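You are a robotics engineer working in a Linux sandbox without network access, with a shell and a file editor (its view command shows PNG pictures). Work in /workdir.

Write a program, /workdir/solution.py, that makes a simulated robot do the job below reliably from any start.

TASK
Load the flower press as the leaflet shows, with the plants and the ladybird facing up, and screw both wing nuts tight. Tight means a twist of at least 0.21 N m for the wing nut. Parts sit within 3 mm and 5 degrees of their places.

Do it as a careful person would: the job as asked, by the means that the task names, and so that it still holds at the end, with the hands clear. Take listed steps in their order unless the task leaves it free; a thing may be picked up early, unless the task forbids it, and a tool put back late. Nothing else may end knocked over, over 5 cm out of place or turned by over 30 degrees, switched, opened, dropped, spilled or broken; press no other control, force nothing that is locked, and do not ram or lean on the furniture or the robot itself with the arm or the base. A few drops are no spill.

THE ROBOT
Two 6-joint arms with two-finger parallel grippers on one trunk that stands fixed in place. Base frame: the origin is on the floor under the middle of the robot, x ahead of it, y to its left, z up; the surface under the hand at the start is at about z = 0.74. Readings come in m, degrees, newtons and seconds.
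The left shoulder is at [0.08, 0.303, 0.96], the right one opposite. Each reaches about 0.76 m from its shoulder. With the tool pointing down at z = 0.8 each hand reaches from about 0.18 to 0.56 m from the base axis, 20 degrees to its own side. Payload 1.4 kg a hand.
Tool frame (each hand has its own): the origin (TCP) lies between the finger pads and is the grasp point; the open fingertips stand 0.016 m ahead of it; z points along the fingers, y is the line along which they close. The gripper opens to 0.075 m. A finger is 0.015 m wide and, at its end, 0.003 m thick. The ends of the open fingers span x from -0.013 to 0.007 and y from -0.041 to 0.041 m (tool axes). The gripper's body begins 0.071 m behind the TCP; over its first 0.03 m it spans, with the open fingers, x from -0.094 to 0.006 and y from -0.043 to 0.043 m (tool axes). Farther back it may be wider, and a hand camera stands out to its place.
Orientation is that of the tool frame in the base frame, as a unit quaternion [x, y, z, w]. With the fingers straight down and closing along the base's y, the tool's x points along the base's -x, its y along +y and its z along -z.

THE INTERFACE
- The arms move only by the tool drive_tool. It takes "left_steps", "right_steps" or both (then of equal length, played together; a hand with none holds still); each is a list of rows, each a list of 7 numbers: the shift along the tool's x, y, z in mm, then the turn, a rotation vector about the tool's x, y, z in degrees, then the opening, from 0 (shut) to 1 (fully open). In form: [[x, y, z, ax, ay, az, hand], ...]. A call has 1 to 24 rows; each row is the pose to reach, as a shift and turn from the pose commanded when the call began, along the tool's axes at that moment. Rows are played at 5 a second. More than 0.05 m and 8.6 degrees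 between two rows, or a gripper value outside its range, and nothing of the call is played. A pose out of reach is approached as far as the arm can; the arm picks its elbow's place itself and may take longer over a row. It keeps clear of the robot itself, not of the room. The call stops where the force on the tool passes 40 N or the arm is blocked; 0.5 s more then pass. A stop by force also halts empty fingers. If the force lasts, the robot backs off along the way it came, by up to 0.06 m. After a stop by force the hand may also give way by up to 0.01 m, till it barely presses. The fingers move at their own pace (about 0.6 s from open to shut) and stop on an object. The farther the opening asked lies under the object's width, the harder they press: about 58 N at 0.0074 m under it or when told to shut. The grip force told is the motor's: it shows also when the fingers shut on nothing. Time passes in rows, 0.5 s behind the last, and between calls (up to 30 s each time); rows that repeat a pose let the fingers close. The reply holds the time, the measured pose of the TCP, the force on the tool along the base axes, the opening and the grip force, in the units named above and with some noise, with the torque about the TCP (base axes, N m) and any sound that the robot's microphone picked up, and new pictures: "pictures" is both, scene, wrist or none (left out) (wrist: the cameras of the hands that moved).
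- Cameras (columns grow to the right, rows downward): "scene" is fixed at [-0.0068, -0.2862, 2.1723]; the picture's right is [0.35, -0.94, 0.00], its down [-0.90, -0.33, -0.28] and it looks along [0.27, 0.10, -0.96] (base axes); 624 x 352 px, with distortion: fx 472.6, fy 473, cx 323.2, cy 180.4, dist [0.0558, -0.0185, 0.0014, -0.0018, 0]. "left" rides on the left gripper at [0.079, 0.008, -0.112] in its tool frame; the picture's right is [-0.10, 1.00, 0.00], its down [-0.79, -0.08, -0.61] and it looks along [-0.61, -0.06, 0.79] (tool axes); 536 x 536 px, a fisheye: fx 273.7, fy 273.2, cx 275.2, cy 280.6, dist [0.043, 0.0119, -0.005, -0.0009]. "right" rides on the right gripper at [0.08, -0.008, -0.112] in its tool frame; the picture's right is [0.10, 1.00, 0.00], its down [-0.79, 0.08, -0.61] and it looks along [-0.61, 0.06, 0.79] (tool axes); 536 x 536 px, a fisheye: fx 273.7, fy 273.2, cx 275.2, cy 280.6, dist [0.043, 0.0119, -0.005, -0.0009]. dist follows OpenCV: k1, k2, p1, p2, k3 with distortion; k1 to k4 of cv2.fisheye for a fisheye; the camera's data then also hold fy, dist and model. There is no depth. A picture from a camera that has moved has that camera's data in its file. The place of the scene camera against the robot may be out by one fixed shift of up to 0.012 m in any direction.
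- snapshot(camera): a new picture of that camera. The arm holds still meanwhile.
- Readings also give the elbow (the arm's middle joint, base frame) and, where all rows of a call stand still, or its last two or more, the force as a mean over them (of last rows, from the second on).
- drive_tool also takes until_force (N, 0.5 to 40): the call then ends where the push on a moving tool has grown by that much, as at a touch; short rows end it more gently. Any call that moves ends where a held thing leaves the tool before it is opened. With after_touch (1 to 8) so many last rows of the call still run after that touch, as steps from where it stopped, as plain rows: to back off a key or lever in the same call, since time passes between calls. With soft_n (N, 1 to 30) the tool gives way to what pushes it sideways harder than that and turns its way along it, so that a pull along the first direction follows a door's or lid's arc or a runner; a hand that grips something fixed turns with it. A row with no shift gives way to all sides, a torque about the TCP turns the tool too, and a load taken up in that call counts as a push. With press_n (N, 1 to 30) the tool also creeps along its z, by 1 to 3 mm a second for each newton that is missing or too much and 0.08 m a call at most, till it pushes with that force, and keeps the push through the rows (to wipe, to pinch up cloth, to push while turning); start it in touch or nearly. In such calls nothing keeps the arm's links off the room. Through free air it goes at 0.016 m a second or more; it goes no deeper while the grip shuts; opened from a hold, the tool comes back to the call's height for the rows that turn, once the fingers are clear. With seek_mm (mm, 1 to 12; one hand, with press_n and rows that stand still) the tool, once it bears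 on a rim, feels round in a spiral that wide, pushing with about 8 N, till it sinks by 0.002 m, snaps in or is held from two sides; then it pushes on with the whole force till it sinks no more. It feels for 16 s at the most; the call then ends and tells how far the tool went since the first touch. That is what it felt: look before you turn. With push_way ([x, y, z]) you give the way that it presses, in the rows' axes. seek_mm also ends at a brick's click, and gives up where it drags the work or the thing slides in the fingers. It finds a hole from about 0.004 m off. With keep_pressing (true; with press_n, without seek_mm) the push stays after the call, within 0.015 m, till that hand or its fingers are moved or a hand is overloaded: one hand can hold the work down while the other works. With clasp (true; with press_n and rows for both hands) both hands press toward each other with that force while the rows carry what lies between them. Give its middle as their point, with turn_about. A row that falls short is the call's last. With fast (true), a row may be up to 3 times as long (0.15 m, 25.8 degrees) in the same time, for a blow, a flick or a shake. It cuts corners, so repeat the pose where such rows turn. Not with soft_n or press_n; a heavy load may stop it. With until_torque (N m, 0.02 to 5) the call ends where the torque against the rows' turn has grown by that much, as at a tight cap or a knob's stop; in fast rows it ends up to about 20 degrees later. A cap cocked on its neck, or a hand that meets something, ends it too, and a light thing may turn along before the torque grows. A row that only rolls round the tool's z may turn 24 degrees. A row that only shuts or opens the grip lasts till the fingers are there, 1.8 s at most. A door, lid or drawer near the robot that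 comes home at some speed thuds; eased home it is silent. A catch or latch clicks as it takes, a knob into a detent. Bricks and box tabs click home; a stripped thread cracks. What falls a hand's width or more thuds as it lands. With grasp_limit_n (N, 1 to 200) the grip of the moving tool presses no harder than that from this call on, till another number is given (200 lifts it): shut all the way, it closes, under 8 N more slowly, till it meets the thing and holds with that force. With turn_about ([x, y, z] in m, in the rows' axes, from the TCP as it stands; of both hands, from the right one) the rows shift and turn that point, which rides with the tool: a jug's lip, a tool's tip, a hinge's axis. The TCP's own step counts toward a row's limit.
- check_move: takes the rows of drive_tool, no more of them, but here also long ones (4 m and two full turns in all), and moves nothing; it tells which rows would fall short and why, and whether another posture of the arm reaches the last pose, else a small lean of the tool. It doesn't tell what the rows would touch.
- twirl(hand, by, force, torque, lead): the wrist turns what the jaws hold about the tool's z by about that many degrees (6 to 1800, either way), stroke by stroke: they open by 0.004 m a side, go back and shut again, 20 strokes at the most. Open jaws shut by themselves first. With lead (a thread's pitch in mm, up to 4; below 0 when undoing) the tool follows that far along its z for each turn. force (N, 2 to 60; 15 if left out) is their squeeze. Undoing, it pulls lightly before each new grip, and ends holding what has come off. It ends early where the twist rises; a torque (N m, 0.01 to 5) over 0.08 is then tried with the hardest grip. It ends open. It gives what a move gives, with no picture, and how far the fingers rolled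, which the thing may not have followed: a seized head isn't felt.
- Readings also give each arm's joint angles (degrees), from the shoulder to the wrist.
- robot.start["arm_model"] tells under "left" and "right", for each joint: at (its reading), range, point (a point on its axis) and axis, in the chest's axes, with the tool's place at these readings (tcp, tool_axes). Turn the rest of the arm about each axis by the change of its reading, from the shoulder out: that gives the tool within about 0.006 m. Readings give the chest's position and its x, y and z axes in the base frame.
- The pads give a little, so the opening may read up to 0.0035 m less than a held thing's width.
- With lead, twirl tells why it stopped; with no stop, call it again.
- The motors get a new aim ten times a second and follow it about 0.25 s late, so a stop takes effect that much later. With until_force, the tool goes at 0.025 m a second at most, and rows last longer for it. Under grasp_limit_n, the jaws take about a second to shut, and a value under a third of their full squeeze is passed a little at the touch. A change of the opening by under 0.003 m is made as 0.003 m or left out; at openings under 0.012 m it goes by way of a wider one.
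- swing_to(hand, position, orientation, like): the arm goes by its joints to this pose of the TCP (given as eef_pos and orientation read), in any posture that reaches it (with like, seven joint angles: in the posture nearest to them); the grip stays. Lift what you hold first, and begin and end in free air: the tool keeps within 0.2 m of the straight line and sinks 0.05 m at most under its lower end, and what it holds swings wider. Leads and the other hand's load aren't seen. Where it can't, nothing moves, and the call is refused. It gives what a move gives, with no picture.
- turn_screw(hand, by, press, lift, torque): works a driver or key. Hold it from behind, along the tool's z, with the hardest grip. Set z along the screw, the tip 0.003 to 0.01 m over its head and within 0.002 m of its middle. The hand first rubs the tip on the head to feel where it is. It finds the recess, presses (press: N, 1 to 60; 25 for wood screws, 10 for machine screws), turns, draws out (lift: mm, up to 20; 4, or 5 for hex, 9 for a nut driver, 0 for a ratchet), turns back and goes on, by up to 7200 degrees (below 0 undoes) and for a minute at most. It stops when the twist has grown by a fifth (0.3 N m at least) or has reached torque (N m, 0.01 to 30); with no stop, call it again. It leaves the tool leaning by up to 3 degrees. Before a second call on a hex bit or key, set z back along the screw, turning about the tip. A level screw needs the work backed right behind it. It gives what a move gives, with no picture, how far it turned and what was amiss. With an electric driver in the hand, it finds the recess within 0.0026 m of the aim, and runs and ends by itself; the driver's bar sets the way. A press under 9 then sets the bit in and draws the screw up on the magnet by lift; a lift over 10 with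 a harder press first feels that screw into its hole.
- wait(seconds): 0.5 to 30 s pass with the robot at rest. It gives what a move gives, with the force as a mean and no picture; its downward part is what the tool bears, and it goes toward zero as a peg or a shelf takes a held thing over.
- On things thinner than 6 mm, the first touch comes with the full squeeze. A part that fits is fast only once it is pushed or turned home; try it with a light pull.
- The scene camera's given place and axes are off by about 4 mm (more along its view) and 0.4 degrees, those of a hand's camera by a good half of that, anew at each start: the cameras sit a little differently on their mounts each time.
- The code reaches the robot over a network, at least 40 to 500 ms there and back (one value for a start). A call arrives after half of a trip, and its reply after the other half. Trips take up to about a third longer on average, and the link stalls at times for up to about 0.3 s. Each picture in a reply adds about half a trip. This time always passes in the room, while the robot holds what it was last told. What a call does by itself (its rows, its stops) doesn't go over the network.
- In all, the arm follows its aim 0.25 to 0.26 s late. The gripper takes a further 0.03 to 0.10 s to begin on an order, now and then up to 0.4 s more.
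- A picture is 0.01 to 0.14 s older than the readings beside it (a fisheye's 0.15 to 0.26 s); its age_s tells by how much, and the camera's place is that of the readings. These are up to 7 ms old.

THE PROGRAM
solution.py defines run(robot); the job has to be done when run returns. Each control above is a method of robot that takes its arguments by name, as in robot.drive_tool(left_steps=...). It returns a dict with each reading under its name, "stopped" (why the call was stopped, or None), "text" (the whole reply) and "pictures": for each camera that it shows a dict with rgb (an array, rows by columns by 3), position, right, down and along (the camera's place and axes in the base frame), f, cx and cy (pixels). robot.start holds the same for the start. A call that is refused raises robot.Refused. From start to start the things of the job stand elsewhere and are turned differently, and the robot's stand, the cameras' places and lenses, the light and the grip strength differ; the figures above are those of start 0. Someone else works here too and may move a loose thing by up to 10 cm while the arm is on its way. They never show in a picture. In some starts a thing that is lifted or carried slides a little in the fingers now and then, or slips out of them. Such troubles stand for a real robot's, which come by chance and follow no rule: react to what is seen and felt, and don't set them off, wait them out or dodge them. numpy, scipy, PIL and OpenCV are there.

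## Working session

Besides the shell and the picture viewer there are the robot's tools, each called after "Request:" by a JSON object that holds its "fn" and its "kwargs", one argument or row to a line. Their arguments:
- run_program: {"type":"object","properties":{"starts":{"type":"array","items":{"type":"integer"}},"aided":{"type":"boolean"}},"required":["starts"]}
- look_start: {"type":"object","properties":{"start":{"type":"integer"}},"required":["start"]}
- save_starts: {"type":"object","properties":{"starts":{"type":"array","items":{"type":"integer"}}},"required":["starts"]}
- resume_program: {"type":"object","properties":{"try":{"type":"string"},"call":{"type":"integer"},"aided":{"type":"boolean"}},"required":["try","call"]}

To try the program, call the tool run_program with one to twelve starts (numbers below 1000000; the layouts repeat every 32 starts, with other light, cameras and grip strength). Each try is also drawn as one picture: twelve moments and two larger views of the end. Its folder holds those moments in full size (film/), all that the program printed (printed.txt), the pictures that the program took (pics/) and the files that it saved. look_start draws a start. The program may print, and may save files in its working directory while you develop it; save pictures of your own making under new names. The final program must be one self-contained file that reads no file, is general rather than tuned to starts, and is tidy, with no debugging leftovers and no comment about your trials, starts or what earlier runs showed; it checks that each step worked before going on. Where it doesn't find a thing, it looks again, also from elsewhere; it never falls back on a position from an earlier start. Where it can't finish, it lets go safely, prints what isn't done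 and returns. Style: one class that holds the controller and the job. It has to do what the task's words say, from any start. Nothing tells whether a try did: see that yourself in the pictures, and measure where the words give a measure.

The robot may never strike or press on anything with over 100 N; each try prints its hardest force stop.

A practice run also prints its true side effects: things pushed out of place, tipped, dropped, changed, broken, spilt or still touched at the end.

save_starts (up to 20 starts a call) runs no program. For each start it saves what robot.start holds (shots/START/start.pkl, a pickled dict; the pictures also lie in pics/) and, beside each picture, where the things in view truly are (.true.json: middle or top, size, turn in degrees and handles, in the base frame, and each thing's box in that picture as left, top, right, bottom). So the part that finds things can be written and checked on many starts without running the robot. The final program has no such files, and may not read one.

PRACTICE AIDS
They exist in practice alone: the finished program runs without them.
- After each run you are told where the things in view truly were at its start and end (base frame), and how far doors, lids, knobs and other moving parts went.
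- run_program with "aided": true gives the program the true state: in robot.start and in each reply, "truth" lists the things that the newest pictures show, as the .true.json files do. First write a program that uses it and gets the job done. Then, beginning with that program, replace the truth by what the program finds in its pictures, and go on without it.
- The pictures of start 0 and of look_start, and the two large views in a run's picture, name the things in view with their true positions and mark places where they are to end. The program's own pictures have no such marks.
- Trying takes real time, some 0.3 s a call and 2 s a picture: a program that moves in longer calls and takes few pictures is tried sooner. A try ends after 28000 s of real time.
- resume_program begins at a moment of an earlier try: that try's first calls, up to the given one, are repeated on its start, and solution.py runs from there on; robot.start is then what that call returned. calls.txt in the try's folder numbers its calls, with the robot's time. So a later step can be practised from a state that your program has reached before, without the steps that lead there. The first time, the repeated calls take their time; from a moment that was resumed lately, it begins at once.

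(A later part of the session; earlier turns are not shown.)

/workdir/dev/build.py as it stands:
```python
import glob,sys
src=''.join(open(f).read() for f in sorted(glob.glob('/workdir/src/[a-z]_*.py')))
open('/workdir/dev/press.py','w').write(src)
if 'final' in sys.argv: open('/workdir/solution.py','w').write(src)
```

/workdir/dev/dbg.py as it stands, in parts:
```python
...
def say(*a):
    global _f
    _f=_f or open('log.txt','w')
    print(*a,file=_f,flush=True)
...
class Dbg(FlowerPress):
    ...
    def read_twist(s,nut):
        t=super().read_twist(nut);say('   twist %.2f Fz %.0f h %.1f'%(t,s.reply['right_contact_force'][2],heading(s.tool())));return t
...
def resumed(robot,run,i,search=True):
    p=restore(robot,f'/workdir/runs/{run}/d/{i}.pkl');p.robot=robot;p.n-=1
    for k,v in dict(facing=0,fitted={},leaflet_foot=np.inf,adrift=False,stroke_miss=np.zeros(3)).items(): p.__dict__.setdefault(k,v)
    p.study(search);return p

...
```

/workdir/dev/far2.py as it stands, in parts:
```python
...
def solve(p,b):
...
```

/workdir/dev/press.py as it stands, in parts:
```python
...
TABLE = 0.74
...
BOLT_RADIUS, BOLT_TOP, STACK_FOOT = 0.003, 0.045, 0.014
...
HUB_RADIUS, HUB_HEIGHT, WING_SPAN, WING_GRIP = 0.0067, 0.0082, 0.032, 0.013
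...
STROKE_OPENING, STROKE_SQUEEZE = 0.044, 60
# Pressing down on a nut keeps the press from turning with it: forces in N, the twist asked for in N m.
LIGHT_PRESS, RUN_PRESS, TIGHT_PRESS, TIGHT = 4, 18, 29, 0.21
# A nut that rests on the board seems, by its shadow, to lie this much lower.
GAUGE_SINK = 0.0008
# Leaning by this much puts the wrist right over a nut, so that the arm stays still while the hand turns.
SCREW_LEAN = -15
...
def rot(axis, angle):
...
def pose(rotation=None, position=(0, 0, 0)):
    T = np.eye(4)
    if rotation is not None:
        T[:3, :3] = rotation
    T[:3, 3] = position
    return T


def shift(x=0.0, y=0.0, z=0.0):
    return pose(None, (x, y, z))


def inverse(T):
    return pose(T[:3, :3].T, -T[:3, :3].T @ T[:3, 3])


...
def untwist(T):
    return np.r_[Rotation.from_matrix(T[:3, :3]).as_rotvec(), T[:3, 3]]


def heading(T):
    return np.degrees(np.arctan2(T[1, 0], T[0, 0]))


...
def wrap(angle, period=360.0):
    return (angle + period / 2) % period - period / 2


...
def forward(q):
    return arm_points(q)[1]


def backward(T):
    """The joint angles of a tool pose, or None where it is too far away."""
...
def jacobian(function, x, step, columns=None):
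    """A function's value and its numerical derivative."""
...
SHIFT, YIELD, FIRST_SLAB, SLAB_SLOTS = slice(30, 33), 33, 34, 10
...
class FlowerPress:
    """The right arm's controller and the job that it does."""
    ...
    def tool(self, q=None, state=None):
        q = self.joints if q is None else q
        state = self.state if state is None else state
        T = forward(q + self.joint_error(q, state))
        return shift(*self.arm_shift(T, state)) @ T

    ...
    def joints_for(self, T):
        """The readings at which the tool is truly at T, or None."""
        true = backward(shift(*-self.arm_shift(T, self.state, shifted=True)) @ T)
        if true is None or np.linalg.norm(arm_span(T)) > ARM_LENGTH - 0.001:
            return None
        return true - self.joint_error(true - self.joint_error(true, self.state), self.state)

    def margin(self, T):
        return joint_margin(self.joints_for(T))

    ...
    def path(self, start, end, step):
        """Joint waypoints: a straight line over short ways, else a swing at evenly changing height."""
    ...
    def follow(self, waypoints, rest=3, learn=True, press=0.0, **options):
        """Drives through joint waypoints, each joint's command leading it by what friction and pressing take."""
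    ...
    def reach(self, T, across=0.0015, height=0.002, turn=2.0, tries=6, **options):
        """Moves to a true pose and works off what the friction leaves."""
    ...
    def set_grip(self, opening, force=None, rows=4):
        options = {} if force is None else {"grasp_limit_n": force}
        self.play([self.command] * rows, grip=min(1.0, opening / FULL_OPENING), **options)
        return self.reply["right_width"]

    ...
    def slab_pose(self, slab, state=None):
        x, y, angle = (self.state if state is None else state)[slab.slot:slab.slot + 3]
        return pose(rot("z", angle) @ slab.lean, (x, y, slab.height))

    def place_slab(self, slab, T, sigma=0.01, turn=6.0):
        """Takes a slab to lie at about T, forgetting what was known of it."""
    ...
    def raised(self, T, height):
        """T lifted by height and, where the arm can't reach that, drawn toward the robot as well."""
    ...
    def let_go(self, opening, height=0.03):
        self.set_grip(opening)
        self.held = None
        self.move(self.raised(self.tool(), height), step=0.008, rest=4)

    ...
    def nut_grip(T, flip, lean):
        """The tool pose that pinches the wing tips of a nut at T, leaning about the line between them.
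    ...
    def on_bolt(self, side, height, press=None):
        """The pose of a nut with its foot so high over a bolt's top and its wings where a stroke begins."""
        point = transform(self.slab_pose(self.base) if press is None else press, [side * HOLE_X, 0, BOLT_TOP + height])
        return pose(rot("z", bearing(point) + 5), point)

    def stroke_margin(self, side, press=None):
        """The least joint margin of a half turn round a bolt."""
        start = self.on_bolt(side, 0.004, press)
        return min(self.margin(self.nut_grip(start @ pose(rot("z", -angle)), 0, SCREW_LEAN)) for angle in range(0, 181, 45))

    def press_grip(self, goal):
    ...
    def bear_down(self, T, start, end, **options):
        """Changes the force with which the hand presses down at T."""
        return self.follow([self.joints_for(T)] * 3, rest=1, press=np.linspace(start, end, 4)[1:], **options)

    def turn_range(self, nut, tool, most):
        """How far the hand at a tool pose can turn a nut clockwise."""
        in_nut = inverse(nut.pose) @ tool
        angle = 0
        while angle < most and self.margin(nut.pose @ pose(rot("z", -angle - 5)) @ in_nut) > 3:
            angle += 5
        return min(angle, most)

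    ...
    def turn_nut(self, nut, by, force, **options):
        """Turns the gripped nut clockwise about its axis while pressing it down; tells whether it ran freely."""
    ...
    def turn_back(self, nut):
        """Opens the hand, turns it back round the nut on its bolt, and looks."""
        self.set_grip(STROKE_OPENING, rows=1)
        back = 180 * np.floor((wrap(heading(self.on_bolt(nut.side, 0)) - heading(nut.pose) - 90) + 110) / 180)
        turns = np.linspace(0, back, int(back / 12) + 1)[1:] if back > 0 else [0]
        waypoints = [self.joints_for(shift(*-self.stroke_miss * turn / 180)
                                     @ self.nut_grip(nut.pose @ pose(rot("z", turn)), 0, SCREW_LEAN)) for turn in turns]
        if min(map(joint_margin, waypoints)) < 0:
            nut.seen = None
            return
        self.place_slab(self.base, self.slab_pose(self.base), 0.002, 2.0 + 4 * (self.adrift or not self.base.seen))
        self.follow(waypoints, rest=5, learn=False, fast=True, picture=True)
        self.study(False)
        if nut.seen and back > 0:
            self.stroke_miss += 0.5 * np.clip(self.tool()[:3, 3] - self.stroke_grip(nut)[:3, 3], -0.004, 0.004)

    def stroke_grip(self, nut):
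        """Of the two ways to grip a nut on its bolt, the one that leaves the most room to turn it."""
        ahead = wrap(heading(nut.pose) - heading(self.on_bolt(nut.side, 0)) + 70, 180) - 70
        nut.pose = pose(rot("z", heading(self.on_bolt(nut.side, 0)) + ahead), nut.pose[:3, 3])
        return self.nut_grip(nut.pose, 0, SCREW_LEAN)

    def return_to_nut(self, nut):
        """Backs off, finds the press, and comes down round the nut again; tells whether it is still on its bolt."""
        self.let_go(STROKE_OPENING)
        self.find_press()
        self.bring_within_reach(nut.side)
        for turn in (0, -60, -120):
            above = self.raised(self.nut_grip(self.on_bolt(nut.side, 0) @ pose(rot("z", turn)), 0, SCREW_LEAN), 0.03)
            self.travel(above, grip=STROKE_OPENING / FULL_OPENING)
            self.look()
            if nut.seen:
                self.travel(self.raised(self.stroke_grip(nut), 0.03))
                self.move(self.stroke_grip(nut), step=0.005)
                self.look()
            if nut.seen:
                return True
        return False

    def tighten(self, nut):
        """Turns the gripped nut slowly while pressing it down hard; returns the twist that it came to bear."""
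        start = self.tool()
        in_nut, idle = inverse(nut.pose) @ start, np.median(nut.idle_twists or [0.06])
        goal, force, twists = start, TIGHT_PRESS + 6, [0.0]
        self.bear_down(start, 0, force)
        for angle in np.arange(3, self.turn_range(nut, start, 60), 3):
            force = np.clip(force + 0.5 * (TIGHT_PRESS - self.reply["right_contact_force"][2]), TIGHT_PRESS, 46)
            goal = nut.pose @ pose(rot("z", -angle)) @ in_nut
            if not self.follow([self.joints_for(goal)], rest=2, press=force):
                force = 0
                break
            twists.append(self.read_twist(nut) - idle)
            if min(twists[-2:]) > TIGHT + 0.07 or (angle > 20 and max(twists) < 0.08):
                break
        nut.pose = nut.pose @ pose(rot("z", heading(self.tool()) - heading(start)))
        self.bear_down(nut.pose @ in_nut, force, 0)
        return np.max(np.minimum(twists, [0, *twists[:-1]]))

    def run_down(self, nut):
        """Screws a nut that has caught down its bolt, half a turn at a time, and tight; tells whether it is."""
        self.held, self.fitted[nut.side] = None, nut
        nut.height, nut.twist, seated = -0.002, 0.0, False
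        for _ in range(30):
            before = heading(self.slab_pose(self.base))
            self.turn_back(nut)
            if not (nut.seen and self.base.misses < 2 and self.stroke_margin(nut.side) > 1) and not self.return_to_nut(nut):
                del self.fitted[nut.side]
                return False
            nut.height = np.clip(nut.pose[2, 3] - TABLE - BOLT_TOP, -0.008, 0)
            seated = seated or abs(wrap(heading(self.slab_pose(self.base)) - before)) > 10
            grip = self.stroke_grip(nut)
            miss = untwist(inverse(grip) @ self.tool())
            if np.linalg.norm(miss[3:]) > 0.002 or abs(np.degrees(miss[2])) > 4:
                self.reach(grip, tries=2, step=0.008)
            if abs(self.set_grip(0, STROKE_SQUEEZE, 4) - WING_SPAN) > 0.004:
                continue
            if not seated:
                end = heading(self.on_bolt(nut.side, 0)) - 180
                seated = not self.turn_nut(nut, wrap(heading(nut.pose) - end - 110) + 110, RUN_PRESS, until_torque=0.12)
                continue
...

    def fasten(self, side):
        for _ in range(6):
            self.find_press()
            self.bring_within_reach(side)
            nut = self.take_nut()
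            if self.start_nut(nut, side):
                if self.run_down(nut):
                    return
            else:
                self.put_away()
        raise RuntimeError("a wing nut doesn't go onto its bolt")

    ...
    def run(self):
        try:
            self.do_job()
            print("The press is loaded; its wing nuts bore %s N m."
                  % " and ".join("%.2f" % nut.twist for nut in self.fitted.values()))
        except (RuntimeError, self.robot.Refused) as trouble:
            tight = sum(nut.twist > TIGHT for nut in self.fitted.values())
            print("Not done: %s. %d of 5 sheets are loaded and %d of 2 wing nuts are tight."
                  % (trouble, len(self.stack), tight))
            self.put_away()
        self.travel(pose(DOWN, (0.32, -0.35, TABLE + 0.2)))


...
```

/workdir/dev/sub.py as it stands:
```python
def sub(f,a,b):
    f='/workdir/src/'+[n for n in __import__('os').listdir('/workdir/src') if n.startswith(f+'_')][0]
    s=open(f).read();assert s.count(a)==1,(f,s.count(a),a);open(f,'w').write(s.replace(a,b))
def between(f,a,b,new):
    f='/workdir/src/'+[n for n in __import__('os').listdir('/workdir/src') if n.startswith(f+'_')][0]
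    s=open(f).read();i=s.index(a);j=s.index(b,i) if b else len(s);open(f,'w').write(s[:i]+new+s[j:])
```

```bash
cd /workdir && cut -c1-170 runs/040_start87/log.txt
```

```text
PIC 47 c 314 t637 base:T(0.95,2) nut:T(1.00,72) B 489 -277 -48 n-b -0.3 -1.1 -3.2 tilt 1 miss -0.3 0.7 1.6 TRUE dxy [ 0.38  0.27] foot -4 top 14 yaw 22.0 tilt 0 b133.0
5 tw 0.18 0.29 F [1.3, 1.3, 28.0] [0.2, -0.16, 0.17] h -72.8 z 799.6 w 0.0314
10 tw 0.16 0.28 F [1.7, 0.8, 28.3] [0.24, -0.11, 0.15] h -78.0 z 799.3 w 0.0314
15 tw 0.14 0.24 F [0.9, 0.4, 28.8] [0.19, -0.45, 0.13] h -82.8 z 798.6 w 0.0314
20 tw 0.16 0.27 F [2.2, 0.1, 29.2] [0.27, -0.22, 0.14] h -87.9 z 798.6 w 0.0314
25 tw 0.15 0.25 F [-3.2, -0.4, 26.2] [0.3, -0.56, 0.17] h -92.7 z 799.8 w 0.0314
30 tw 0.12 0.24 F [0.8, 0.6, 29.8] [0.33, -0.31, 0.12] h -98.1 z 798.3 w 0.0314
35 tw 0.12 0.22 F [-2.8, -0.8, 27.7] [0.26, -0.63, 0.14] h -103.1 z 798.6 w 0.0314
40 tw 0.15 0.25 F [1.6, -0.8, 31.6] [0.36, -0.34, 0.13] h -108.0 z 798.3 w 0.0314
45 tw 0.12 0.19 F [-1.9, 0.0, 26.6] [0.22, -0.65, 0.13] h -113.1 z 799.0 w 0.0314
50 tw 0.14 0.22 F [0.0, -0.6, 30.5] [0.33, -0.36, 0.13] h -118.3 z 798.2 w 0.0314
55 tw 0.11 0.17 F [-3.4, -0.7, 27.9] [0.24, -0.66, 0.13] h -123.2 z 798.4 w 0.0314
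60 tw 0.14 0.21 F [0.7, 0.4, 30.3] [0.3, -0.46, 0.14] h -128.3 z 798.1 w 0.0314
65 tw 0.15 0.19 F [-0.7, -0.9, 27.1] [0.2, -0.65, 0.15] h -133.2 z 798.3 w 0.0314
70 tw 0.14 0.17 F [-2.8, 0.6, 28.6] [0.16, -0.6, 0.16] h -138.0 z 798.1 w 0.0314
75 tw 0.11 0.15 F [-1.5, -0.4, 32.3] [0.3, -0.5, 0.11] h -143.3 z 798.1 w 0.0314
80 tw 0.11 0.12 F [-3.3, -0.9, 26.8] [0.16, -0.55, 0.11] h -148.2 z 798.2 w 0.0314
85 tw 0.14 0.15 F [-2.4, -1.3, 27.8] [0.15, -0.57, 0.14] h -153.1 z 798.0 w 0.0314
90 tw 0.14 0.13 F [-1.6, -1.5, 29.5] [0.1, -0.54, 0.13] h -158.1 z 798.0 w 0.0314
95 tw 0.13 0.12 F [-1.8, 0.2, 27.2] [0.03, -0.55, 0.14] h -163.1 z 797.8 w 0.0314
PIC 48 c 340 t673 base:T(0.98,3) nut:T(0.93,76) B 490 -277 -48 n-b -0.5 -1.2 -3.1 tilt 1 miss -1.4 0.0 1.6 TRUE dxy [-0.62  0.27] foot -4 top 14 yaw -73.0 tilt 0 b133.0
```

```bash
cd /workdir && cat > solution.py <<'E'
import sys;sys.path.insert(0,'/workdir/dev')
from dbg import *
def J6(q):
    T=forward(q)
    def fn(x):
        U=forward(x);return np.r_[U[:3,3],Rotation.from_matrix(U[:3,:3]@T[:3,:3].T).as_rotvec()]
    return jacobian(fn,q,1e-4)[1]
def tws(p,nut,tool):
    r=p.reply;F,M=np.array(r['right_contact_force']),np.array(r['right_ft_torque'])
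    lever=tool[:3,3]-nut.pose[:3,3]
    out=[]
    for U in (tool,p.tool()):
        R=U[:3,:3]@forward(p.joints)[:3,:3].T
        out.append((R@M+np.cross(lever,R@F))[2])
    tau=J6(p.joints).T@np.r_[F,M]
    w=np.linalg.solve(J6(backward(shift(*-p.state[SHIFT])@tool)).T,tau)
    out.append((w[3:]+np.cross(lever,w[:3]))[2]);out.append(tau[5]*57.3)
    return np.array(out)
def run(robot):
    p=resumed(robot,'038_start87',48,False)
    nut=list(p.fitted.values())[0]
    for rep in range(3):
        p.reach(shift(z=.003)@p.stroke_grip(nut),tries=2,step=.008)
        p.set_grip(0,STROKE_SQUEEZE,4)
        start=p.tool();in_nut=inverse(nut.pose)@start;force=[TIGHT_PRESS+6,TIGHT_PRESS+6,5][rep]
        p.bear_down(start,0,force)
        for angle in np.arange(7,p.turn_range(nut,start,185),8):
            if rep<2: force=np.clip(force+.5*(TIGHT_PRESS-p.reply['right_contact_force'][2]),TIGHT_PRESS,46)
            goal=nut.pose@pose(rot('z',-angle))@in_nut
            p.follow([p.joints_for(goal)],rest=2,press=force);r=p.reply
            say(angle,'tw %.2f'%FlowerPress.read_twist(p,nut),tws(p,nut,goal),'F',r['right_contact_force'],r['right_ft_torque'],'h %.0f z %.1f'%(heading(p.tool()),p.tool()[2,3]*1e3))
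        p.bear_down(goal,force,0);nut.pose=goal@inverse(in_nut)
        p.turn_back(nut)
E
```

```text
(no output)
```

Request:
{"fn": "resume_program", "kwargs": {
  "try": "038_start87",
  "call": 314,
  "aided": true
}}

```text
start 87: the program ran to its end; ended at 769 s after 88 calls; force stops 0; side effects: none; picture: runs/041_start87/film.png
truly, at the start (base frame, m): flower press base middle [0.493, -0.26, 0.762], turned 150.0 degrees; daisy blotter middle [0.487, -0.026, 0.753], turned -105.0 degrees; corrugated card middle [0.454, -0.445, 0.754], turned -94.0 degrees; fern blotter middle [0.544, -0.451, 0.753], turned -94.0 degrees; corrugated card middle [0.401, -0.002, 0.754], turned -105.0 degrees; ladybird board middle [0.574, -0.05, 0.756], turned -105.0 degrees; wing nut middle [0.355, -0.439, 0.747], turned -69.0 degrees; wing nut middle [0.338, -0.521, 0.747], turned 19.0 degrees; stubby screwdriver middle [0.283, 0.271, 0.792], turned 86.0 degrees; cross screw middle [0.283, 0.33, 0.752], turned 110.0 degrees; cross screw middle [0.283, 0.37, 0.752], turned 90.0 degrees; fittings stand middle [0.283, 0.379, 0.758], turned -90.0 degrees; name plate middle [0.283, 0.475, 0.762], turned -90.0 degrees; dinosaur stand middle [0.414, 0.42, 0.748], turned -90.0 degrees; orange rib middle [0.428, 0.185, 0.793], turned 0.0 degrees; tail spike piece middle [0.382, 0.185, 0.768], turned 0.0 degrees
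truly, at the end (base frame, m): flower press base middle [0.487, -0.274, 0.762], turned 130.0 degrees; daisy blotter middle [0.487, -0.273, 0.755], turned 130.0 degrees; corrugated card middle [0.486, -0.274, 0.759], turned -50.0 degrees; fern blotter middle [0.487, -0.274, 0.762], turned 130.0 degrees; corrugated card middle [0.487, -0.274, 0.766], turned 130.0 degrees; ladybird board middle [0.487, -0.274, 0.772], turned 130.0 degrees; wing nut middle [0.444, -0.222, 0.789], turned -167.0 degrees; wing nut middle [0.338, -0.521, 0.747], turned 19.0 degrees; stubby screwdriver middle [0.283, 0.271, 0.792], turned 86.0 degrees; cross screw middle [0.283, 0.33, 0.752], turned 110.0 degrees; cross screw middle [0.283, 0.37, 0.752], turned 90.0 degrees; fittings stand middle [0.283, 0.379, 0.758], turned -90.0 degrees; drying rest middle [0.487, -0.026, 0.746], turned -105.0 degrees; name plate middle [0.283, 0.475, 0.762], turned -90.0 degrees; drying rest middle [0.499, -0.448, 0.746], turned -94.0 degrees; dinosaur stand middle [0.414, 0.42, 0.748], turned -90.0 degrees
```

```bash
cd /workdir && cut -c1-130 runs/041_start87/log.txt | awk 'NR%2==1||/PIC/'
```

```text
PIC 47 c 314 t637 base:T(0.95,2) nut:T(1.00,72) B 489 -277 -48 n-b -0.3 -1.1 -3.2 tilt 1 miss -0.3 0.7 1.6 TRUE dxy [ 0.38  0.27] 
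15 tw 0.17 [ 0.16  0.16  0.26 -0.19] F [2.2, 1.0, 28.7] [0.22, -0.28, 0.15] h -83 z 799.3
31 tw 0.15 [ 0.15  0.15  0.25 -0.11] F [0.2, 0.1, 30.1] [0.3, -0.38, 0.15] h -99 z 798.6
47 tw 0.18 [ 0.17  0.17  0.24 -0.15] F [-0.4, -0.1, 27.8] [0.26, -0.5, 0.18] h -115 z 798.5
63 tw 0.13 [ 0.13  0.13  0.19 -0.04] F [-2.1, 0.2, 30.7] [0.24, -0.46, 0.15] h -131 z 798.6
79 tw 0.14 [ 0.13  0.13  0.16 -0.13] F [-1.9, -1.0, 30.5] [0.2, -0.66, 0.14] h -147 z 798.9
95 tw 0.08 [ 0.06  0.06  0.06 -0.08] F [-3.2, -0.2, 28.5] [0.0, -0.58, 0.09] h -163 z 798.5
111 tw 0.09 [ 0.07  0.08  0.05 -0.15] F [-1.3, -1.0, 28.6] [0.0, -0.48, 0.08] h -179 z 798.3
127 tw 0.10 [ 0.08  0.08  0.02 -0.22] F [-4.4, -0.6, 32.0] [-0.16, -0.59, 0.09] h 165 z 798.3
143 tw 0.07 [ 0.05  0.05 -0.03 -0.26] F [-4.5, -2.3, 33.0] [-0.07, -0.65, 0.03] h 149 z 798.1
159 tw 0.04 [ 0.03  0.03 -0.07 -0.22] F [-5.0, -2.5, 33.3] [0.01, -0.81, -0.01] h 133 z 797.8
175 tw 0.08 [ 0.07  0.06 -0.04 -0.29] F [-4.6, -2.3, 32.6] [-0.15, -0.56, 0.03] h 116 z 797.5
PIC 48 c 344 t682 base:T(0.95,1) nut:T(1.00,72) B 489 -276 -48 n-b 0.1 -1.5 -3.4 tilt 1 miss -1.1 -0.0 -0.1 TRUE dxy [ 0.38  0.27]
15 tw 0.12 [ 0.11  0.11  0.21 -0.11] F [1.7, -0.3, 29.4] [0.29, -0.29, 0.1] h -87 z 797.7
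31 tw 0.15 [ 0.15  0.15  0.24 -0.11] F [-0.1, -0.4, 29.1] [0.3, -0.4, 0.15] h -103 z 797.6
47 tw 0.13 [ 0.11  0.11  0.18 -0.13] F [-1.0, -1.0, 29.1] [0.22, -0.7, 0.13] h -119 z 797.6
63 tw 0.14 [ 0.12  0.12  0.17 -0.07] F [-3.2, -0.1, 27.7] [0.12, -0.65, 0.16] h -135 z 797.8
79 tw 0.10 [ 0.09  0.09  0.11 -0.07] F [-2.7, -0.8, 27.2] [0.15, -0.55, 0.1] h -151 z 797.8
95 tw 0.13 [ 0.12  0.12  0.11 -0.16] F [-1.8, -1.1, 28.0] [0.07, -0.49, 0.12] h -167 z 797.5
111 tw 0.07 [ 0.05  0.05  0.02 -0.12] F [-3.8, -0.5, 27.5] [-0.03, -0.55, 0.06] h 177 z 797.4
127 tw 0.06 [ 0.03  0.03 -0.03 -0.20] F [-3.4, -1.6, 31.5] [-0.13, -0.57, 0.03] h 161 z 797.2
143 tw 0.07 [ 0.06  0.06 -0.03 -0.27] F [-4.6, -2.6, 34.1] [-0.04, -0.69, 0.03] h 145 z 797.1
159 tw 0.03 [ 0.04  0.04 -0.06 -0.21] F [-4.0, -1.6, 32.7] [0.04, -0.64, 0.0] h 129 z 796.7
175 tw 0.02 [ 0.02  0.02 -0.08 -0.19] F [-3.8, -2.0, 31.5] [-0.03, -0.65, -0.01] h 113 z 796.4
PIC 49 c 373 t726 base:T(0.96,1) nut:T(1.00,72) B 489 -276 -48 n-b 1.1 -0.6 -4.1 tilt 1 miss -1.8 0.6 0.1 TRUE dxy [ 0.38  1.27] f
15 tw 0.10 [ 0.10  0.10  0.12 -0.27] F [4.4, 0.6, 4.2] [0.07, -0.08, 0.07] h -90 z 802.5
31 tw 0.12 [ 0.13  0.13  0.14 -0.24] F [4.1, 0.5, 3.6] [0.08, 0.05, 0.1] h -106 z 802.3
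47 tw 0.09 [ 0.11  0.11  0.12 -0.22] F [5.3, -0.1, 2.9] [0.16, 0.16, 0.06] h -122 z 802.5
63 tw 0.11 [ 0.12  0.12  0.12 -0.24] F [5.2, -0.7, 3.3] [0.11, 0.0, 0.08] h -138 z 802.6
79 tw 0.11 [ 0.12  0.12  0.12 -0.15] F [3.8, -0.2, 3.6] [0.14, 0.01, 0.09] h -154 z 802.2
95 tw 0.10 [ 0.11  0.11  0.11 -0.12] F [1.0, -1.0, 2.7] [0.12, -0.01, 0.09] h -170 z 802.5
111 tw 0.10 [ 0.13  0.13  0.12 -0.16] F [-3.8, -1.8, 5.9] [0.19, -0.04, 0.09] h 174 z 802.4
127 tw 0.10 [ 0.11  0.11  0.10 -0.22] F [-3.5, -2.0, 5.8] [0.06, -0.04, 0.08] h 158 z 802.6
143 tw 0.07 [ 0.09  0.09  0.08 -0.25] F [-5.1, -2.9, 5.6] [0.16, -0.16, 0.04] h 142 z 802.3
159 tw 0.08 [ 0.10  0.10  0.08 -0.25] F [-4.4, -3.1, 4.6] [0.14, -0.2, 0.05] h 126 z 802.2
175 tw 0.08 [ 0.11  0.11  0.09 -0.23] F [-3.9, -1.8, 5.5] [0.16, -0.16, 0.06] h 110 z 802.2
PIC 50 c 402 t769 base:T(0.98,4) nut:T(1.00,70) B 488 -277 -50 n-b 0.7 -1.3 -4.2 tilt 1 miss 0.4 2.2 0.1 TRUE dxy [ 0.71 -0.09] fo
```

```bash
cd /workdir && cat > /tmp/e.py <<'E'
import sys;sys.path.insert(0,'/workdir/dev')
from sub import *
sub('g','''        waypoints = [self.joints_for(shift(*-self.stroke_miss * turn / 180)
                                     @ self.nut_grip(nut.pose @ pose(rot("z", turn)), 0, SCREW_LEAN)) for turn in turns]''',
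'''        waypoints = [self.joints_for(shift(*-self.stroke_miss * turn / 180) @ self.screw_grip(nut.pose, turn)) for turn in turns]''')
sub('g','''        return self.nut_grip(nut.pose, 0, SCREW_LEAN)''','''        return self.screw_grip(nut.pose)''')
sub('g','''            above = self.raised(self.nut_grip(self.on_bolt(nut.side, 0) @ pose(rot("z", turn)), 0, SCREW_LEAN), 0.03)
''','''            above = self.raised(self.screw_grip(self.on_bolt(nut.side, 0), turn), 0.027)
''')
sub('g','''    def stroke_margin(self, side, press=None):
        """The least joint margin of a half turn round a bolt."""
        start = self.on_bolt(side, 0.004, press)
        return min(self.margin(self.nut_grip(start @ pose(rot("z", -angle)), 0, SCREW_LEAN)) for angle in range(0, 181, 45))
''','''    def screw_grip(self, T, turn=0):
        """The grip on a nut at T, turned by so much, that keeps the fingertips well off the board under it."""
        return shift(z=0.0035) @ self.nut_grip(T @ pose(rot("z", turn)), 0, SCREW_LEAN)

    def stroke_margin(self, side, press=None):
        """The least joint margin of a half turn round a bolt."""
        return min(self.margin(self.screw_grip(self.on_bolt(side, 0, press), -angle)) for angle in range(0, 181, 45))
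''')
between('g','    def tighten(self, nut):','    def fasten(self, side):','''    def tighten(self, nut):
        """Turns the gripped nut step by step while pressing it down hard; tells whether it met any resistance.

        The twist is read only roughly, so a nut counts as tight once it has borne it over several steps.
        """
        start = self.tool()
        in_nut, idle = inverse(nut.pose) @ start, max(np.median(nut.idle_twists or [0]), WRIST_FRICTION)
        force, twists = TIGHT_PRESS + 6, [0.0]
        self.bear_down(start, 0, force)
        for angle in np.arange(3, self.turn_range(nut, start, 50), 3):
            force = np.clip(force + 0.5 * (TIGHT_PRESS - self.reply["right_contact_force"][2]), TIGHT_PRESS, 46)
            if not self.follow([self.joints_for(nut.pose @ pose(rot("z", -angle)) @ in_nut)], rest=2, press=force):
                force = 0
                break
            nut.twist = self.read_twist(nut) - idle
            twists.append(nut.twist)
            nut.hard_steps = (nut.twist > 0.1) * nut.hard_steps + (nut.twist > TIGHT) + 2 * (nut.twist > TIGHT + 0.15)
            if nut.hard_steps >= HARD_STEPS or (angle > 20 and max(twists[-3:]) < 0.1):
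                break
        nut.pose = nut.pose @ pose(rot("z", heading(self.tool()) - heading(start)))
        self.bear_down(nut.pose @ in_nut, force, 0)
        return max(twists) > 0.1

    def run_down(self, nut):
        """Screws a nut that has caught down its bolt, half a turn at a time, and tight; tells whether it is."""
        self.held, self.fitted[nut.side] = None, nut
        nut.height, nut.twist, nut.hard_steps, seated = -0.002, 0.0, 0, False
        for _ in range(36):
            before = heading(self.slab_pose(self.base))
            self.turn_back(nut)
            dragged = self.base.seen and wrap(before - heading(self.slab_pose(self.base))) > 10
            if not (nut.seen and self.base.misses < 2 and self.stroke_margin(nut.side) > 1) and not self.return_to_nut(nut):
                del self.fitted[nut.side]
                return False
            nut.height = np.clip(nut.pose[2, 3] - TABLE - BOLT_TOP, -0.008, 0)
            grip = self.stroke_grip(nut)
            miss = untwist(inverse(grip) @ self.tool())
            if np.linalg.norm(miss[3:]) > 0.002 or abs(np.degrees(miss[2])) > 4:
                self.reach(grip, tries=2, step=0.008)
            if abs(self.set_grip(0, STROKE_SQUEEZE, 4) - WING_SPAN) > 0.004:
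                continue
            if seated or dragged:
                seated = self.tighten(nut)
            else:
                end = heading(self.on_bolt(nut.side, 0)) - 180
                seated = not self.turn_nut(nut, wrap(heading(nut.pose) - end - 110) + 110, RUN_PRESS, until_torque=0.12)
            if nut.hard_steps >= HARD_STEPS:
                self.let_go(STROKE_OPENING)
                self.place_slab(self.base, self.slab_pose(self.base), 0.005, 5.0)
                return True
        raise RuntimeError("a wing nut doesn't get tight")

''')
sub('g','tight = sum(nut.twist > TIGHT for nut in self.fitted.values())','tight = sum(nut.hard_steps >= HARD_STEPS for nut in self.fitted.values())')
sub('a','''LIGHT_PRESS, RUN_PRESS, TIGHT_PRESS, TIGHT = 4, 18, 29, 0.21
''','''LIGHT_PRESS, RUN_PRESS, TIGHT_PRESS, TIGHT = 4, 18, 29, 0.21
# The least that the wrist's own friction adds to a twist, and over how many steps a tight nut must bear it.
WRIST_FRICTION, HARD_STEPS = 0.08, 7
''')
E
python /tmp/e.py; cat dev/sub.py; python dev/build.py; grep -n "fasten\|start_nut" runs/038_start105/log.txt; tail -n 62 runs/038_start105/log.txt | cut -c1-170
```

```text
def sub(f,a,b):
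    f='/workdir/src/'+[n for n in __import__('os').listdir('/workdir/src') if n.startswith(f+'_')][0]
    s=open(f).read();assert s.count(a)==1,(f,s.count(a),a);open(f,'w').write(s.replace(a,b))
def between(f,a,b,new):
    f='/workdir/src/'+[n for n in __import__('os').listdir('/workdir/src') if n.startswith(f+'_')][0]
    s=open(f).read();i=s.index(a);j=s.index(b,i) if b else len(s);open(f,'w').write(s[:i]+new+s[j:])
113:> fasten 404 -1
127:> start_nut 433 nut -1
136:< start_nut 455 True
< sits_on_press 400 True
< load_sheet 400 None
> read_facing 400
PIC 65 c 402 t853 base:T(1.00,4) nut:T(0.76,74) B 444 -330 180
PIC 66 c 404 t858 base:T(0.99,3) nut:T(0.89,70) B 444 -330 180
< read_facing 404 None
> fasten 404 -1
PIC 67 c 406 t862 base:T(0.96,2) B 444 -330 180
> pick_nut 406 (369.1 -111.9 746.7 | h-42.2 tilt 89.4 roll 0.3)  True
PIC 68 c 408 t869 base:N nut:T(0.91,82) B 444 -330 180
   low lean -30 miss -1.7 -1.3 1.0 
< pick_nut 414 True
PIC 69 c 418 t894 base:T(0.92,13) nut:T(0.90,84) B 444 -331 180
   low lean 45 miss 0.7 -0.5 3.1 hand -4.0 14.5 s62
PIC 70 c 425 t906 base:T(0.98,3) nut:T(1.00,85) nut:T(0.79,80) B 444 -331 180
< put_nut_down 425 None
> pick_nut 425 (381.0 -480.9 740.2 | h131.4 tilt 1.6 roll -1.6) 
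PIC 71 c 428 t916 base:N nut:T(0.87,91) nut:T(0.99,88) B 444 -331 180
   low lean -15 miss 0.2 -0.3 0.3 
< pick_nut 433 True
> start_nut 433 nut -1
PIC 72 c 435 t931 base:T(0.98,2) nut:T(1.00,80) B 444 -331 180 n-b -0.7 1.5 21.3 tilt 0 TRUE dxy [-1.00  1.00] foot 21 top 40 yaw -179.0 tilt 1 b180.0
   GAUGE 73 hand -5.4 8.3 s-16 -> hand -5.8 9.0 s-16
PIC 74 c 441 t944 base:T(0.99,4) nut:T(1.00,85) B 444 -331 180 n-b -1.6 -2.6 3.2 tilt 1 TRUE dxy [-2.00 -4.00] foot 4 top 22 yaw -180.0 tilt 0 b180.0
< seat_nut 447 True
   twist 0.15 Fz 5 h 92.8
< turn_nut 450 True
   GAP 75 0.5 hand -5.5 9.7 s-19 TRUE dxy [ 0.25 -1.02] foot 5 top 23 yaw 1.0 tilt 1 b169.0
< has_caught 455 True
< start_nut 455 True
> run_down 455 nut
PIC 76 c 457 t978 base:F(0.54,-1) nut:T(1.00,82) B 444 -331 180 n-b 4.8 3.0 -2.6 tilt 1 miss -4.0 0.3 0.9 TRUE dxy [ 0.25 -0.02] foot -3 top 15 yaw 1.0 tilt 0 b169.0
   twist 0.09 Fz 17 h 93.1
< turn_nut 462 True
PIC 77 c 464 t997 base:F(0.44,-1) nut:F(0.45,79) B 444 -331 180 TRUE dxy [ 0.49  1.14] foot -3 top 15 yaw -178.0 tilt 0 b168.0
> return_to_nut 464 nut
PIC 78 c 468 t1008 base:F(0.19,-1) nut:T(0.97,71) B 444 -331 180 TRUE dxy [ 0.49  1.14] foot -3 top 15 yaw -178.0 tilt 0 b168.0
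PIC 79 c 470 t1011 base:F(0.21,-1) nut:T(0.83,78) nut:T(1.00,67) B 444 -331 180 TRUE dxy [ 0.49  1.14] foot -3 top 15 yaw -178.0 tilt 0 b168.0
PIC 80 c 472 t1017 base:F(0.39,-1) nut:T(0.97,72) B 444 -331 180 TRUE dxy [ 0.49  1.14] foot -3 top 15 yaw -178.0 tilt 0 b168.0
PIC 81 c 475 t1026 base:F(0.36,-1) nut:T(0.95,74) B 444 -331 180 TRUE dxy [ 0.49  1.14] foot -3 top 15 yaw -178.0 tilt 0 b168.0
PIC 82 c 477 t1031 base:F(0.27,-1) nut:T(0.83,77) nut:T(0.96,65) B 444 -331 180 TRUE dxy [ 0.49  1.14] foot -3 top 15 yaw -178.0 tilt 0 b168.0
PIC 83 c 479 t1036 base:F(0.37,-1) nut:T(0.89,64) B 444 -331 180 TRUE dxy [ 0.49  1.14] foot -3 top 15 yaw -178.0 tilt 0 b168.0
PIC 84 c 481 t1040 base:F(0.46,-1) nut:T(0.89,80) nut:T(1.00,68) B 444 -331 180 TRUE dxy [ 0.49  1.14] foot -3 top 15 yaw -178.0 tilt 0 b168.0
PIC 85 c 483 t1045 base:F(0.29,-1) nut:T(0.82,73) nut:T(0.86,62) B 444 -331 180 TRUE dxy [ 0.49  1.14] foot -3 top 15 yaw -178.0 tilt 0 b168.0
PIC 86 c 485 t1051 base:N B 444 -331 180 TRUE dxy [ 0.49  1.14] foot -3 top 15 yaw -178.0 tilt 0 b168.0
PIC 87 c 487 t1056 base:F(0.29,-1) nut:T(0.62,62) B 444 -331 180 TRUE dxy [ 0.49  1.14] foot -3 top 15 yaw -178.0 tilt 0 b168.0
PIC 88 c 490 t1066 base:F(0.45,-1) nut:T(0.96,60) B 444 -331 180 TRUE dxy [ 0.49  1.14] foot -3 top 15 yaw -178.0 tilt 0 b168.0
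PIC 89 c 492 t1072 base:N B 444 -331 180 TRUE dxy [ 0.49  1.14] foot -3 top 15 yaw -178.0 tilt 0 b168.0
PIC 90 c 494 t1077 base:F(0.57,-1) B 444 -331 180 TRUE dxy [ 0.49  1.14] foot -3 top 15 yaw -178.0 tilt 0 b168.0
PIC 91 c 496 t1082 base:N B 444 -331 180 TRUE dxy [ 0.49  1.14] foot -3 top 15 yaw -178.0 tilt 0 b168.0
PIC 92 c 499 t1090 base:F(0.60,-1) nut:T(0.84,88) B 444 -331 180 TRUE dxy [ 0.49  1.14] foot -3 top 15 yaw -178.0 tilt 0 b168.0
PIC 93 c 501 t1096 base:F(0.19,-1) nut:T(0.90,67) B 444 -331 180 TRUE dxy [ 0.49  1.14] foot -3 top 15 yaw -178.0 tilt 0 b168.0
PIC 94 c 503 t1102 base:N B 444 -331 180 TRUE dxy [ 0.49  1.14] foot -3 top 15 yaw -178.0 tilt 0 b168.0
PIC 95 c 506 t1110 base:N nut:T(0.73,86) B 444 -331 180 TRUE dxy [ 0.49  1.14] foot -3 top 15 yaw -178.0 tilt 0 b168.0
PIC 96 c 508 t1115 base:F(0.32,-1) nut:F(0.57,84) B 444 -331 180 TRUE dxy [ 0.49  1.14] foot -3 top 15 yaw -178.0 tilt 0 b168.0
PIC 97 c 510 t1120 base:N B 444 -331 180 TRUE dxy [ 0.49  1.14] foot -3 top 15 yaw -178.0 tilt 0 b168.0
> put_away 510
< put_away 512 None
    nut (458.2 -597.7 746.7 | h98.9 tilt 88.4 roll 1.1) True 0
    base (443.7 -330.6 740.0 | h179.76 rx0.00 ry-0.00)
   off [-0.12  0.01 -0.58 -1.68 -1.25  0.03] sag [ 0.00  0.09 -0.07  0.38 -0.42  0.00] play [-0.11 -0.01 -0.00 -0.01 -0.08 -0.03] 
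   mount [ 0.01 -0.23 -0.15 -0.33 -1.10  5.62] +- [ 0.06  0.17  0.22  0.61  0.40  0.53] shift [-10.12   0.64  -0.42] yield 9.3 lag [-0.22 -1.21 -0.75 -0.71 -0.63 -0.89] [
```

```bash
cd /workdir && cat src/d_survey.py
```

```text
    def watch_pose(self, point, distance, turn=0.0, lean=0.0):
        """A reachable tool pose from which a point shows well clear of the fingers, or None."""
        sight = transform(self.mount(), distance * rot("x", 22)[:, 2])
        for extra, swing in itertools.product((0, 10, 20, 30, 40), (0, 30, -30)):
            R = rot("z", bearing(point) + turn + swing) @ rot("y", -lean - extra) @ DOWN
            T = pose(R, np.asarray(point) - R @ sight)
            if self.margin(T) > 6 and T[2, 3] > TABLE + 0.08 and self.clearance(T, FULL_OPENING, []) > 0:
                return T
        return None

    def park_left_hand(self):
        if self.reply["left_eef_pos"][1] < 0.3:
            self.take_reply(self.robot.swing_to(hand="left", position=[0.3, 0.36, 0.98], orientation=[0, 1, 0, 0]))

    def watch(self, x, y, distance=0.3, turn=0.0, lean=0.0):
        T = self.watch_pose((x, y, TABLE), distance, turn, lean)
        if T is not None:
            self.travel(T)
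            self.look(search=True)

    def search(self, found, *likely):
        """Looks at likely places from several sides, then all over the table, until found() gives something."""
        views = [(*place, distance, turn, 0) for distance, turn in ((0.24, 0), (0.28, 60), (0.28, -60)) for place in likely]
        places = sorted((self.slab_pose(slab)[:2, 3] for slab in self.slabs), key=lambda place: -place[0] - place[1])
        views += [(*place, 0.28, 0, 0) for place in places[::2]]
        closer = [(x, y, 0.24, turn, 0) for x, turn in ((0.3, 0), (0.45, 40), (0.6, -20)) for y in (-0.55, -0.3, -0.05)]
        for view in (*views, *SURVEY, *closer):
            if found():
                break
            self.watch(*view)
        return found()

    def outline_parts(self):
        """Notes where the parts lie: the table surely reaches that far, and the leaflet stands behind them all."""
        points = np.concatenate([transform(self.slab_pose(slab), slab_points(2)) for slab in self.slabs]
                                + [transform(nut.pose, NUT_POINTS) for nut in self.nuts if nut.sure])[:, :2]
        self.table_corners = points.min(0), points.max(0)
        self.leaflet_foot = points[:, 0].max() + 0.03

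    def watch_stretched(self):
        """Looks at the farthest slab with the elbow as straight as can be, which shows the arm's shift."""
        point = max((self.slab_pose(slab)[:3, 3] for slab in self.slabs), key=reach_of)
        views = [self.watch_pose(point, distance, 0, lean) for distance in (0.24, 0.27, 0.3) for lean in (-10, -5)]
        views = [T for T in views if T is not None]
        if views:
            self.travel(min(views, key=lambda T: self.joints_for(T)[2]))
            self.look(search=True)

    def survey(self):
        """Finds the parts, and from them the racks."""
        def all_slabs():
            return all(sum(slab.kind == kind for slab in self.slabs) >= self.wanted(kind) for kind in COLOUR)

        for view in SURVEY[:4]:
            self.watch(*view)
        self.find_slabs("base")
        self.outline_parts()
        self.watch_stretched()
        self.search(lambda: all_slabs() and sum(nut.sure and not nut.misses for nut in self.nuts) >= 2)
        self.outline_parts()
        self.rests = [self.slab_pose(slab) for slab in self.slabs if slab.height > TABLE + REST_HEIGHT / 2]

    def on_table(self, points, room):
        """Whether points lie so far within the parts' first places, and so surely on the table."""
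        (low, high), points = self.table_corners, np.asarray(points)[..., :2]
        return ((points > low + room) & (points < high - room)).all()

    def find_press(self, turn=0.0):
        """Looks at the press from close by, and searches for it if it isn't there."""
        near = self.slab_pose(self.base)[:2, 3]
        self.watch(*near, 0.2, turn)
        if not self.search(lambda: self.base.seen, near):
            raise RuntimeError("the press can't be found")

    def find_slabs(self, kind, *likely):
        slabs = self.search(lambda: [slab for slab in self.slabs if slab.kind == kind and slab.misses < 2], *likely)
        if not slabs:
            raise RuntimeError("the %s can't be found" % NAMES[kind])
        return slabs
```

```bash
cd /workdir && python dev/cs.py "038s105:76-81" 3 0,0,536,536 0.9 && grep -n "def slab_candidates" -A48 src/b_vision.py; grep -n "def measure_fitted_nut" -A28 src/f_nuts.py
```

```text
75:def slab_candidates(view, target):
76-    """Rough poses of slab-sized rectangles of a target colour, or of any colour, each with its colour."""
77-    pitch = 0.003
78-    points, pixels, seen = plan_view(view, TABLE + 0.014, (0.48, -0.29), (0.72, 0.96), pitch)
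79-    colours = sample(view.colour, pixels) - view.grey
80-    coloured = np.linalg.norm(colours, axis=2) > 0.12
81-    if target is not None:
82-        coloured &= np.linalg.norm(colours - target, axis=2) < 0.11
83-    coloured = coloured.astype(np.float32)
84-    coloured = cv2.morphologyEx(coloured, cv2.MORPH_CLOSE, np.ones((3, 3), np.uint8))
85-    signed = ((2 * coloured - 1) * seen).astype(np.float32)
86-    xs, ys = np.meshgrid(*[np.arange(-35, 36) * pitch] * 2)
87-    angles = np.arange(-180, 0, 5)
88-    scores = []
89-    for angle in angles:
90-        c, s = np.cos(np.radians(angle)), np.sin(np.radians(angle))
91-        outside = np.maximum(abs(c * xs + s * ys) - LENGTH / 2, abs(c * ys - s * xs) - WIDTH / 2)
92-        inner, rim = outside < -0.003, (outside > 0.005) & (outside < 0.016)
93-        kernel = (inner / inner.sum() - rim / rim.sum()) / 2
94-        scores.append(cv2.filter2D(signed, -1, kernel.astype(np.float32), borderType=cv2.BORDER_CONSTANT))
95-    best, which = np.max(scores, axis=0), np.argmax(scores, axis=0)
96-    found = []
97-    while best.max() > 0.4 and len(found) < 8:
98-        at = np.unravel_index(best.argmax(), best.shape)
99-        T = pose(rot("z", angles[which[at]]), (*points[at][:2], TABLE))
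100-        local = abs(transform(inverse(T), points))
101-        inner = (local[..., 0] < LENGTH / 2 - 0.008) & (local[..., 1] < WIDTH / 2 - 0.005) & seen
102-        best[(local[..., 0] < 0.1) & (local[..., 1] < 0.03)] = 0
103-        if inner.sum() > 100:
104-            found.append((T, main_colour(colours[inner])))
105-    return found
106-
107-
108-def main_colour(colours):
109-    centre = np.median(colours, axis=0)
110-    for _ in range(2):
111-        distance = np.linalg.norm(colours - centre, axis=1)
112-        centre = np.median(colours[distance <= np.median(distance)], axis=0)
113-    return centre
114-
115-
116-def straight_edge(a, b, outward, count, sigma):
117-    a, b = np.array(a, float), np.array(b, float)
118-    share = (np.arange(count)[:, None] + 0.5) / count
119-    along = (b - a) / np.linalg.norm(b - a)
120-    return np.c_[a + share * (b - a), np.tile([*along, *outward, sigma], (count, 1))]
121-
122-
123-def round_edge(centre, radius, angles, sigma):
78:    def measure_fitted_nut(self, nut):
79-        """Measures a nut on its bolt, whichever way its wings stand, and hides what it covers."""
80-        view = self.view
81-        nut.seen = None
82-        T = inverse(view.camera) @ self.on_bolt(nut.side, nut.height)
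83-        if T[2, 3] < 0.4 * np.linalg.norm(T[:3, 3]) or T[2, 3] > 0.45:
84-            return
85-        guesses = [T @ pose(rot("z", angle)) for angle in range(0, 180, 12)]
86-        guesses.sort(key=lambda guess: -nut_match(view, guess, slide=True)[0])
87-        nut.fit = max((fit_nut(view, guess, pose_doubt([2, 2, 8], 0.002), (8, 5, 3)) for guess in guesses[:2]),
88-                      key=lambda fit: fit.match + 0.5 * fit.score)
89-        if nut.fit.seen.mean() > 0.4:
90-            nut.seen = bool(nut.fit.match > 0.5 and nut.fit.score > 0.6 and tilt(view.camera @ nut.fit.pose) < 12)
91-        for part in NUT_PARTS:
92-            hide(view, transform(nut.fit.pose if nut.seen else guesses[0], part), 2 if nut.seen else 4)
93-
94-    # ------------------------------------------------------------ handling nuts
95-
96-    @staticmethod
97-    def nut_grip(T, flip, lean):
98-        """The tool pose that pinches the wing tips of a nut at T, leaning about the line between them.
99-
100-        For a lying nut the fingertips' lower corner stands on the table, with the wing amid what lies over it.
101-        """
102-        R = rot("z", heading(T) + 90 + flip) @ rot("y", lean) @ DOWN
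103-        point = transform(T, [0, 0, WING_GRIP])
104-        if tilt(T) < 20:
105-            return pose(R, point - R @ [-0.0055, 0, FINGERTIP - 0.008])
106-        floor = transform(T, NUT_POINTS)[:, 2].min()
```

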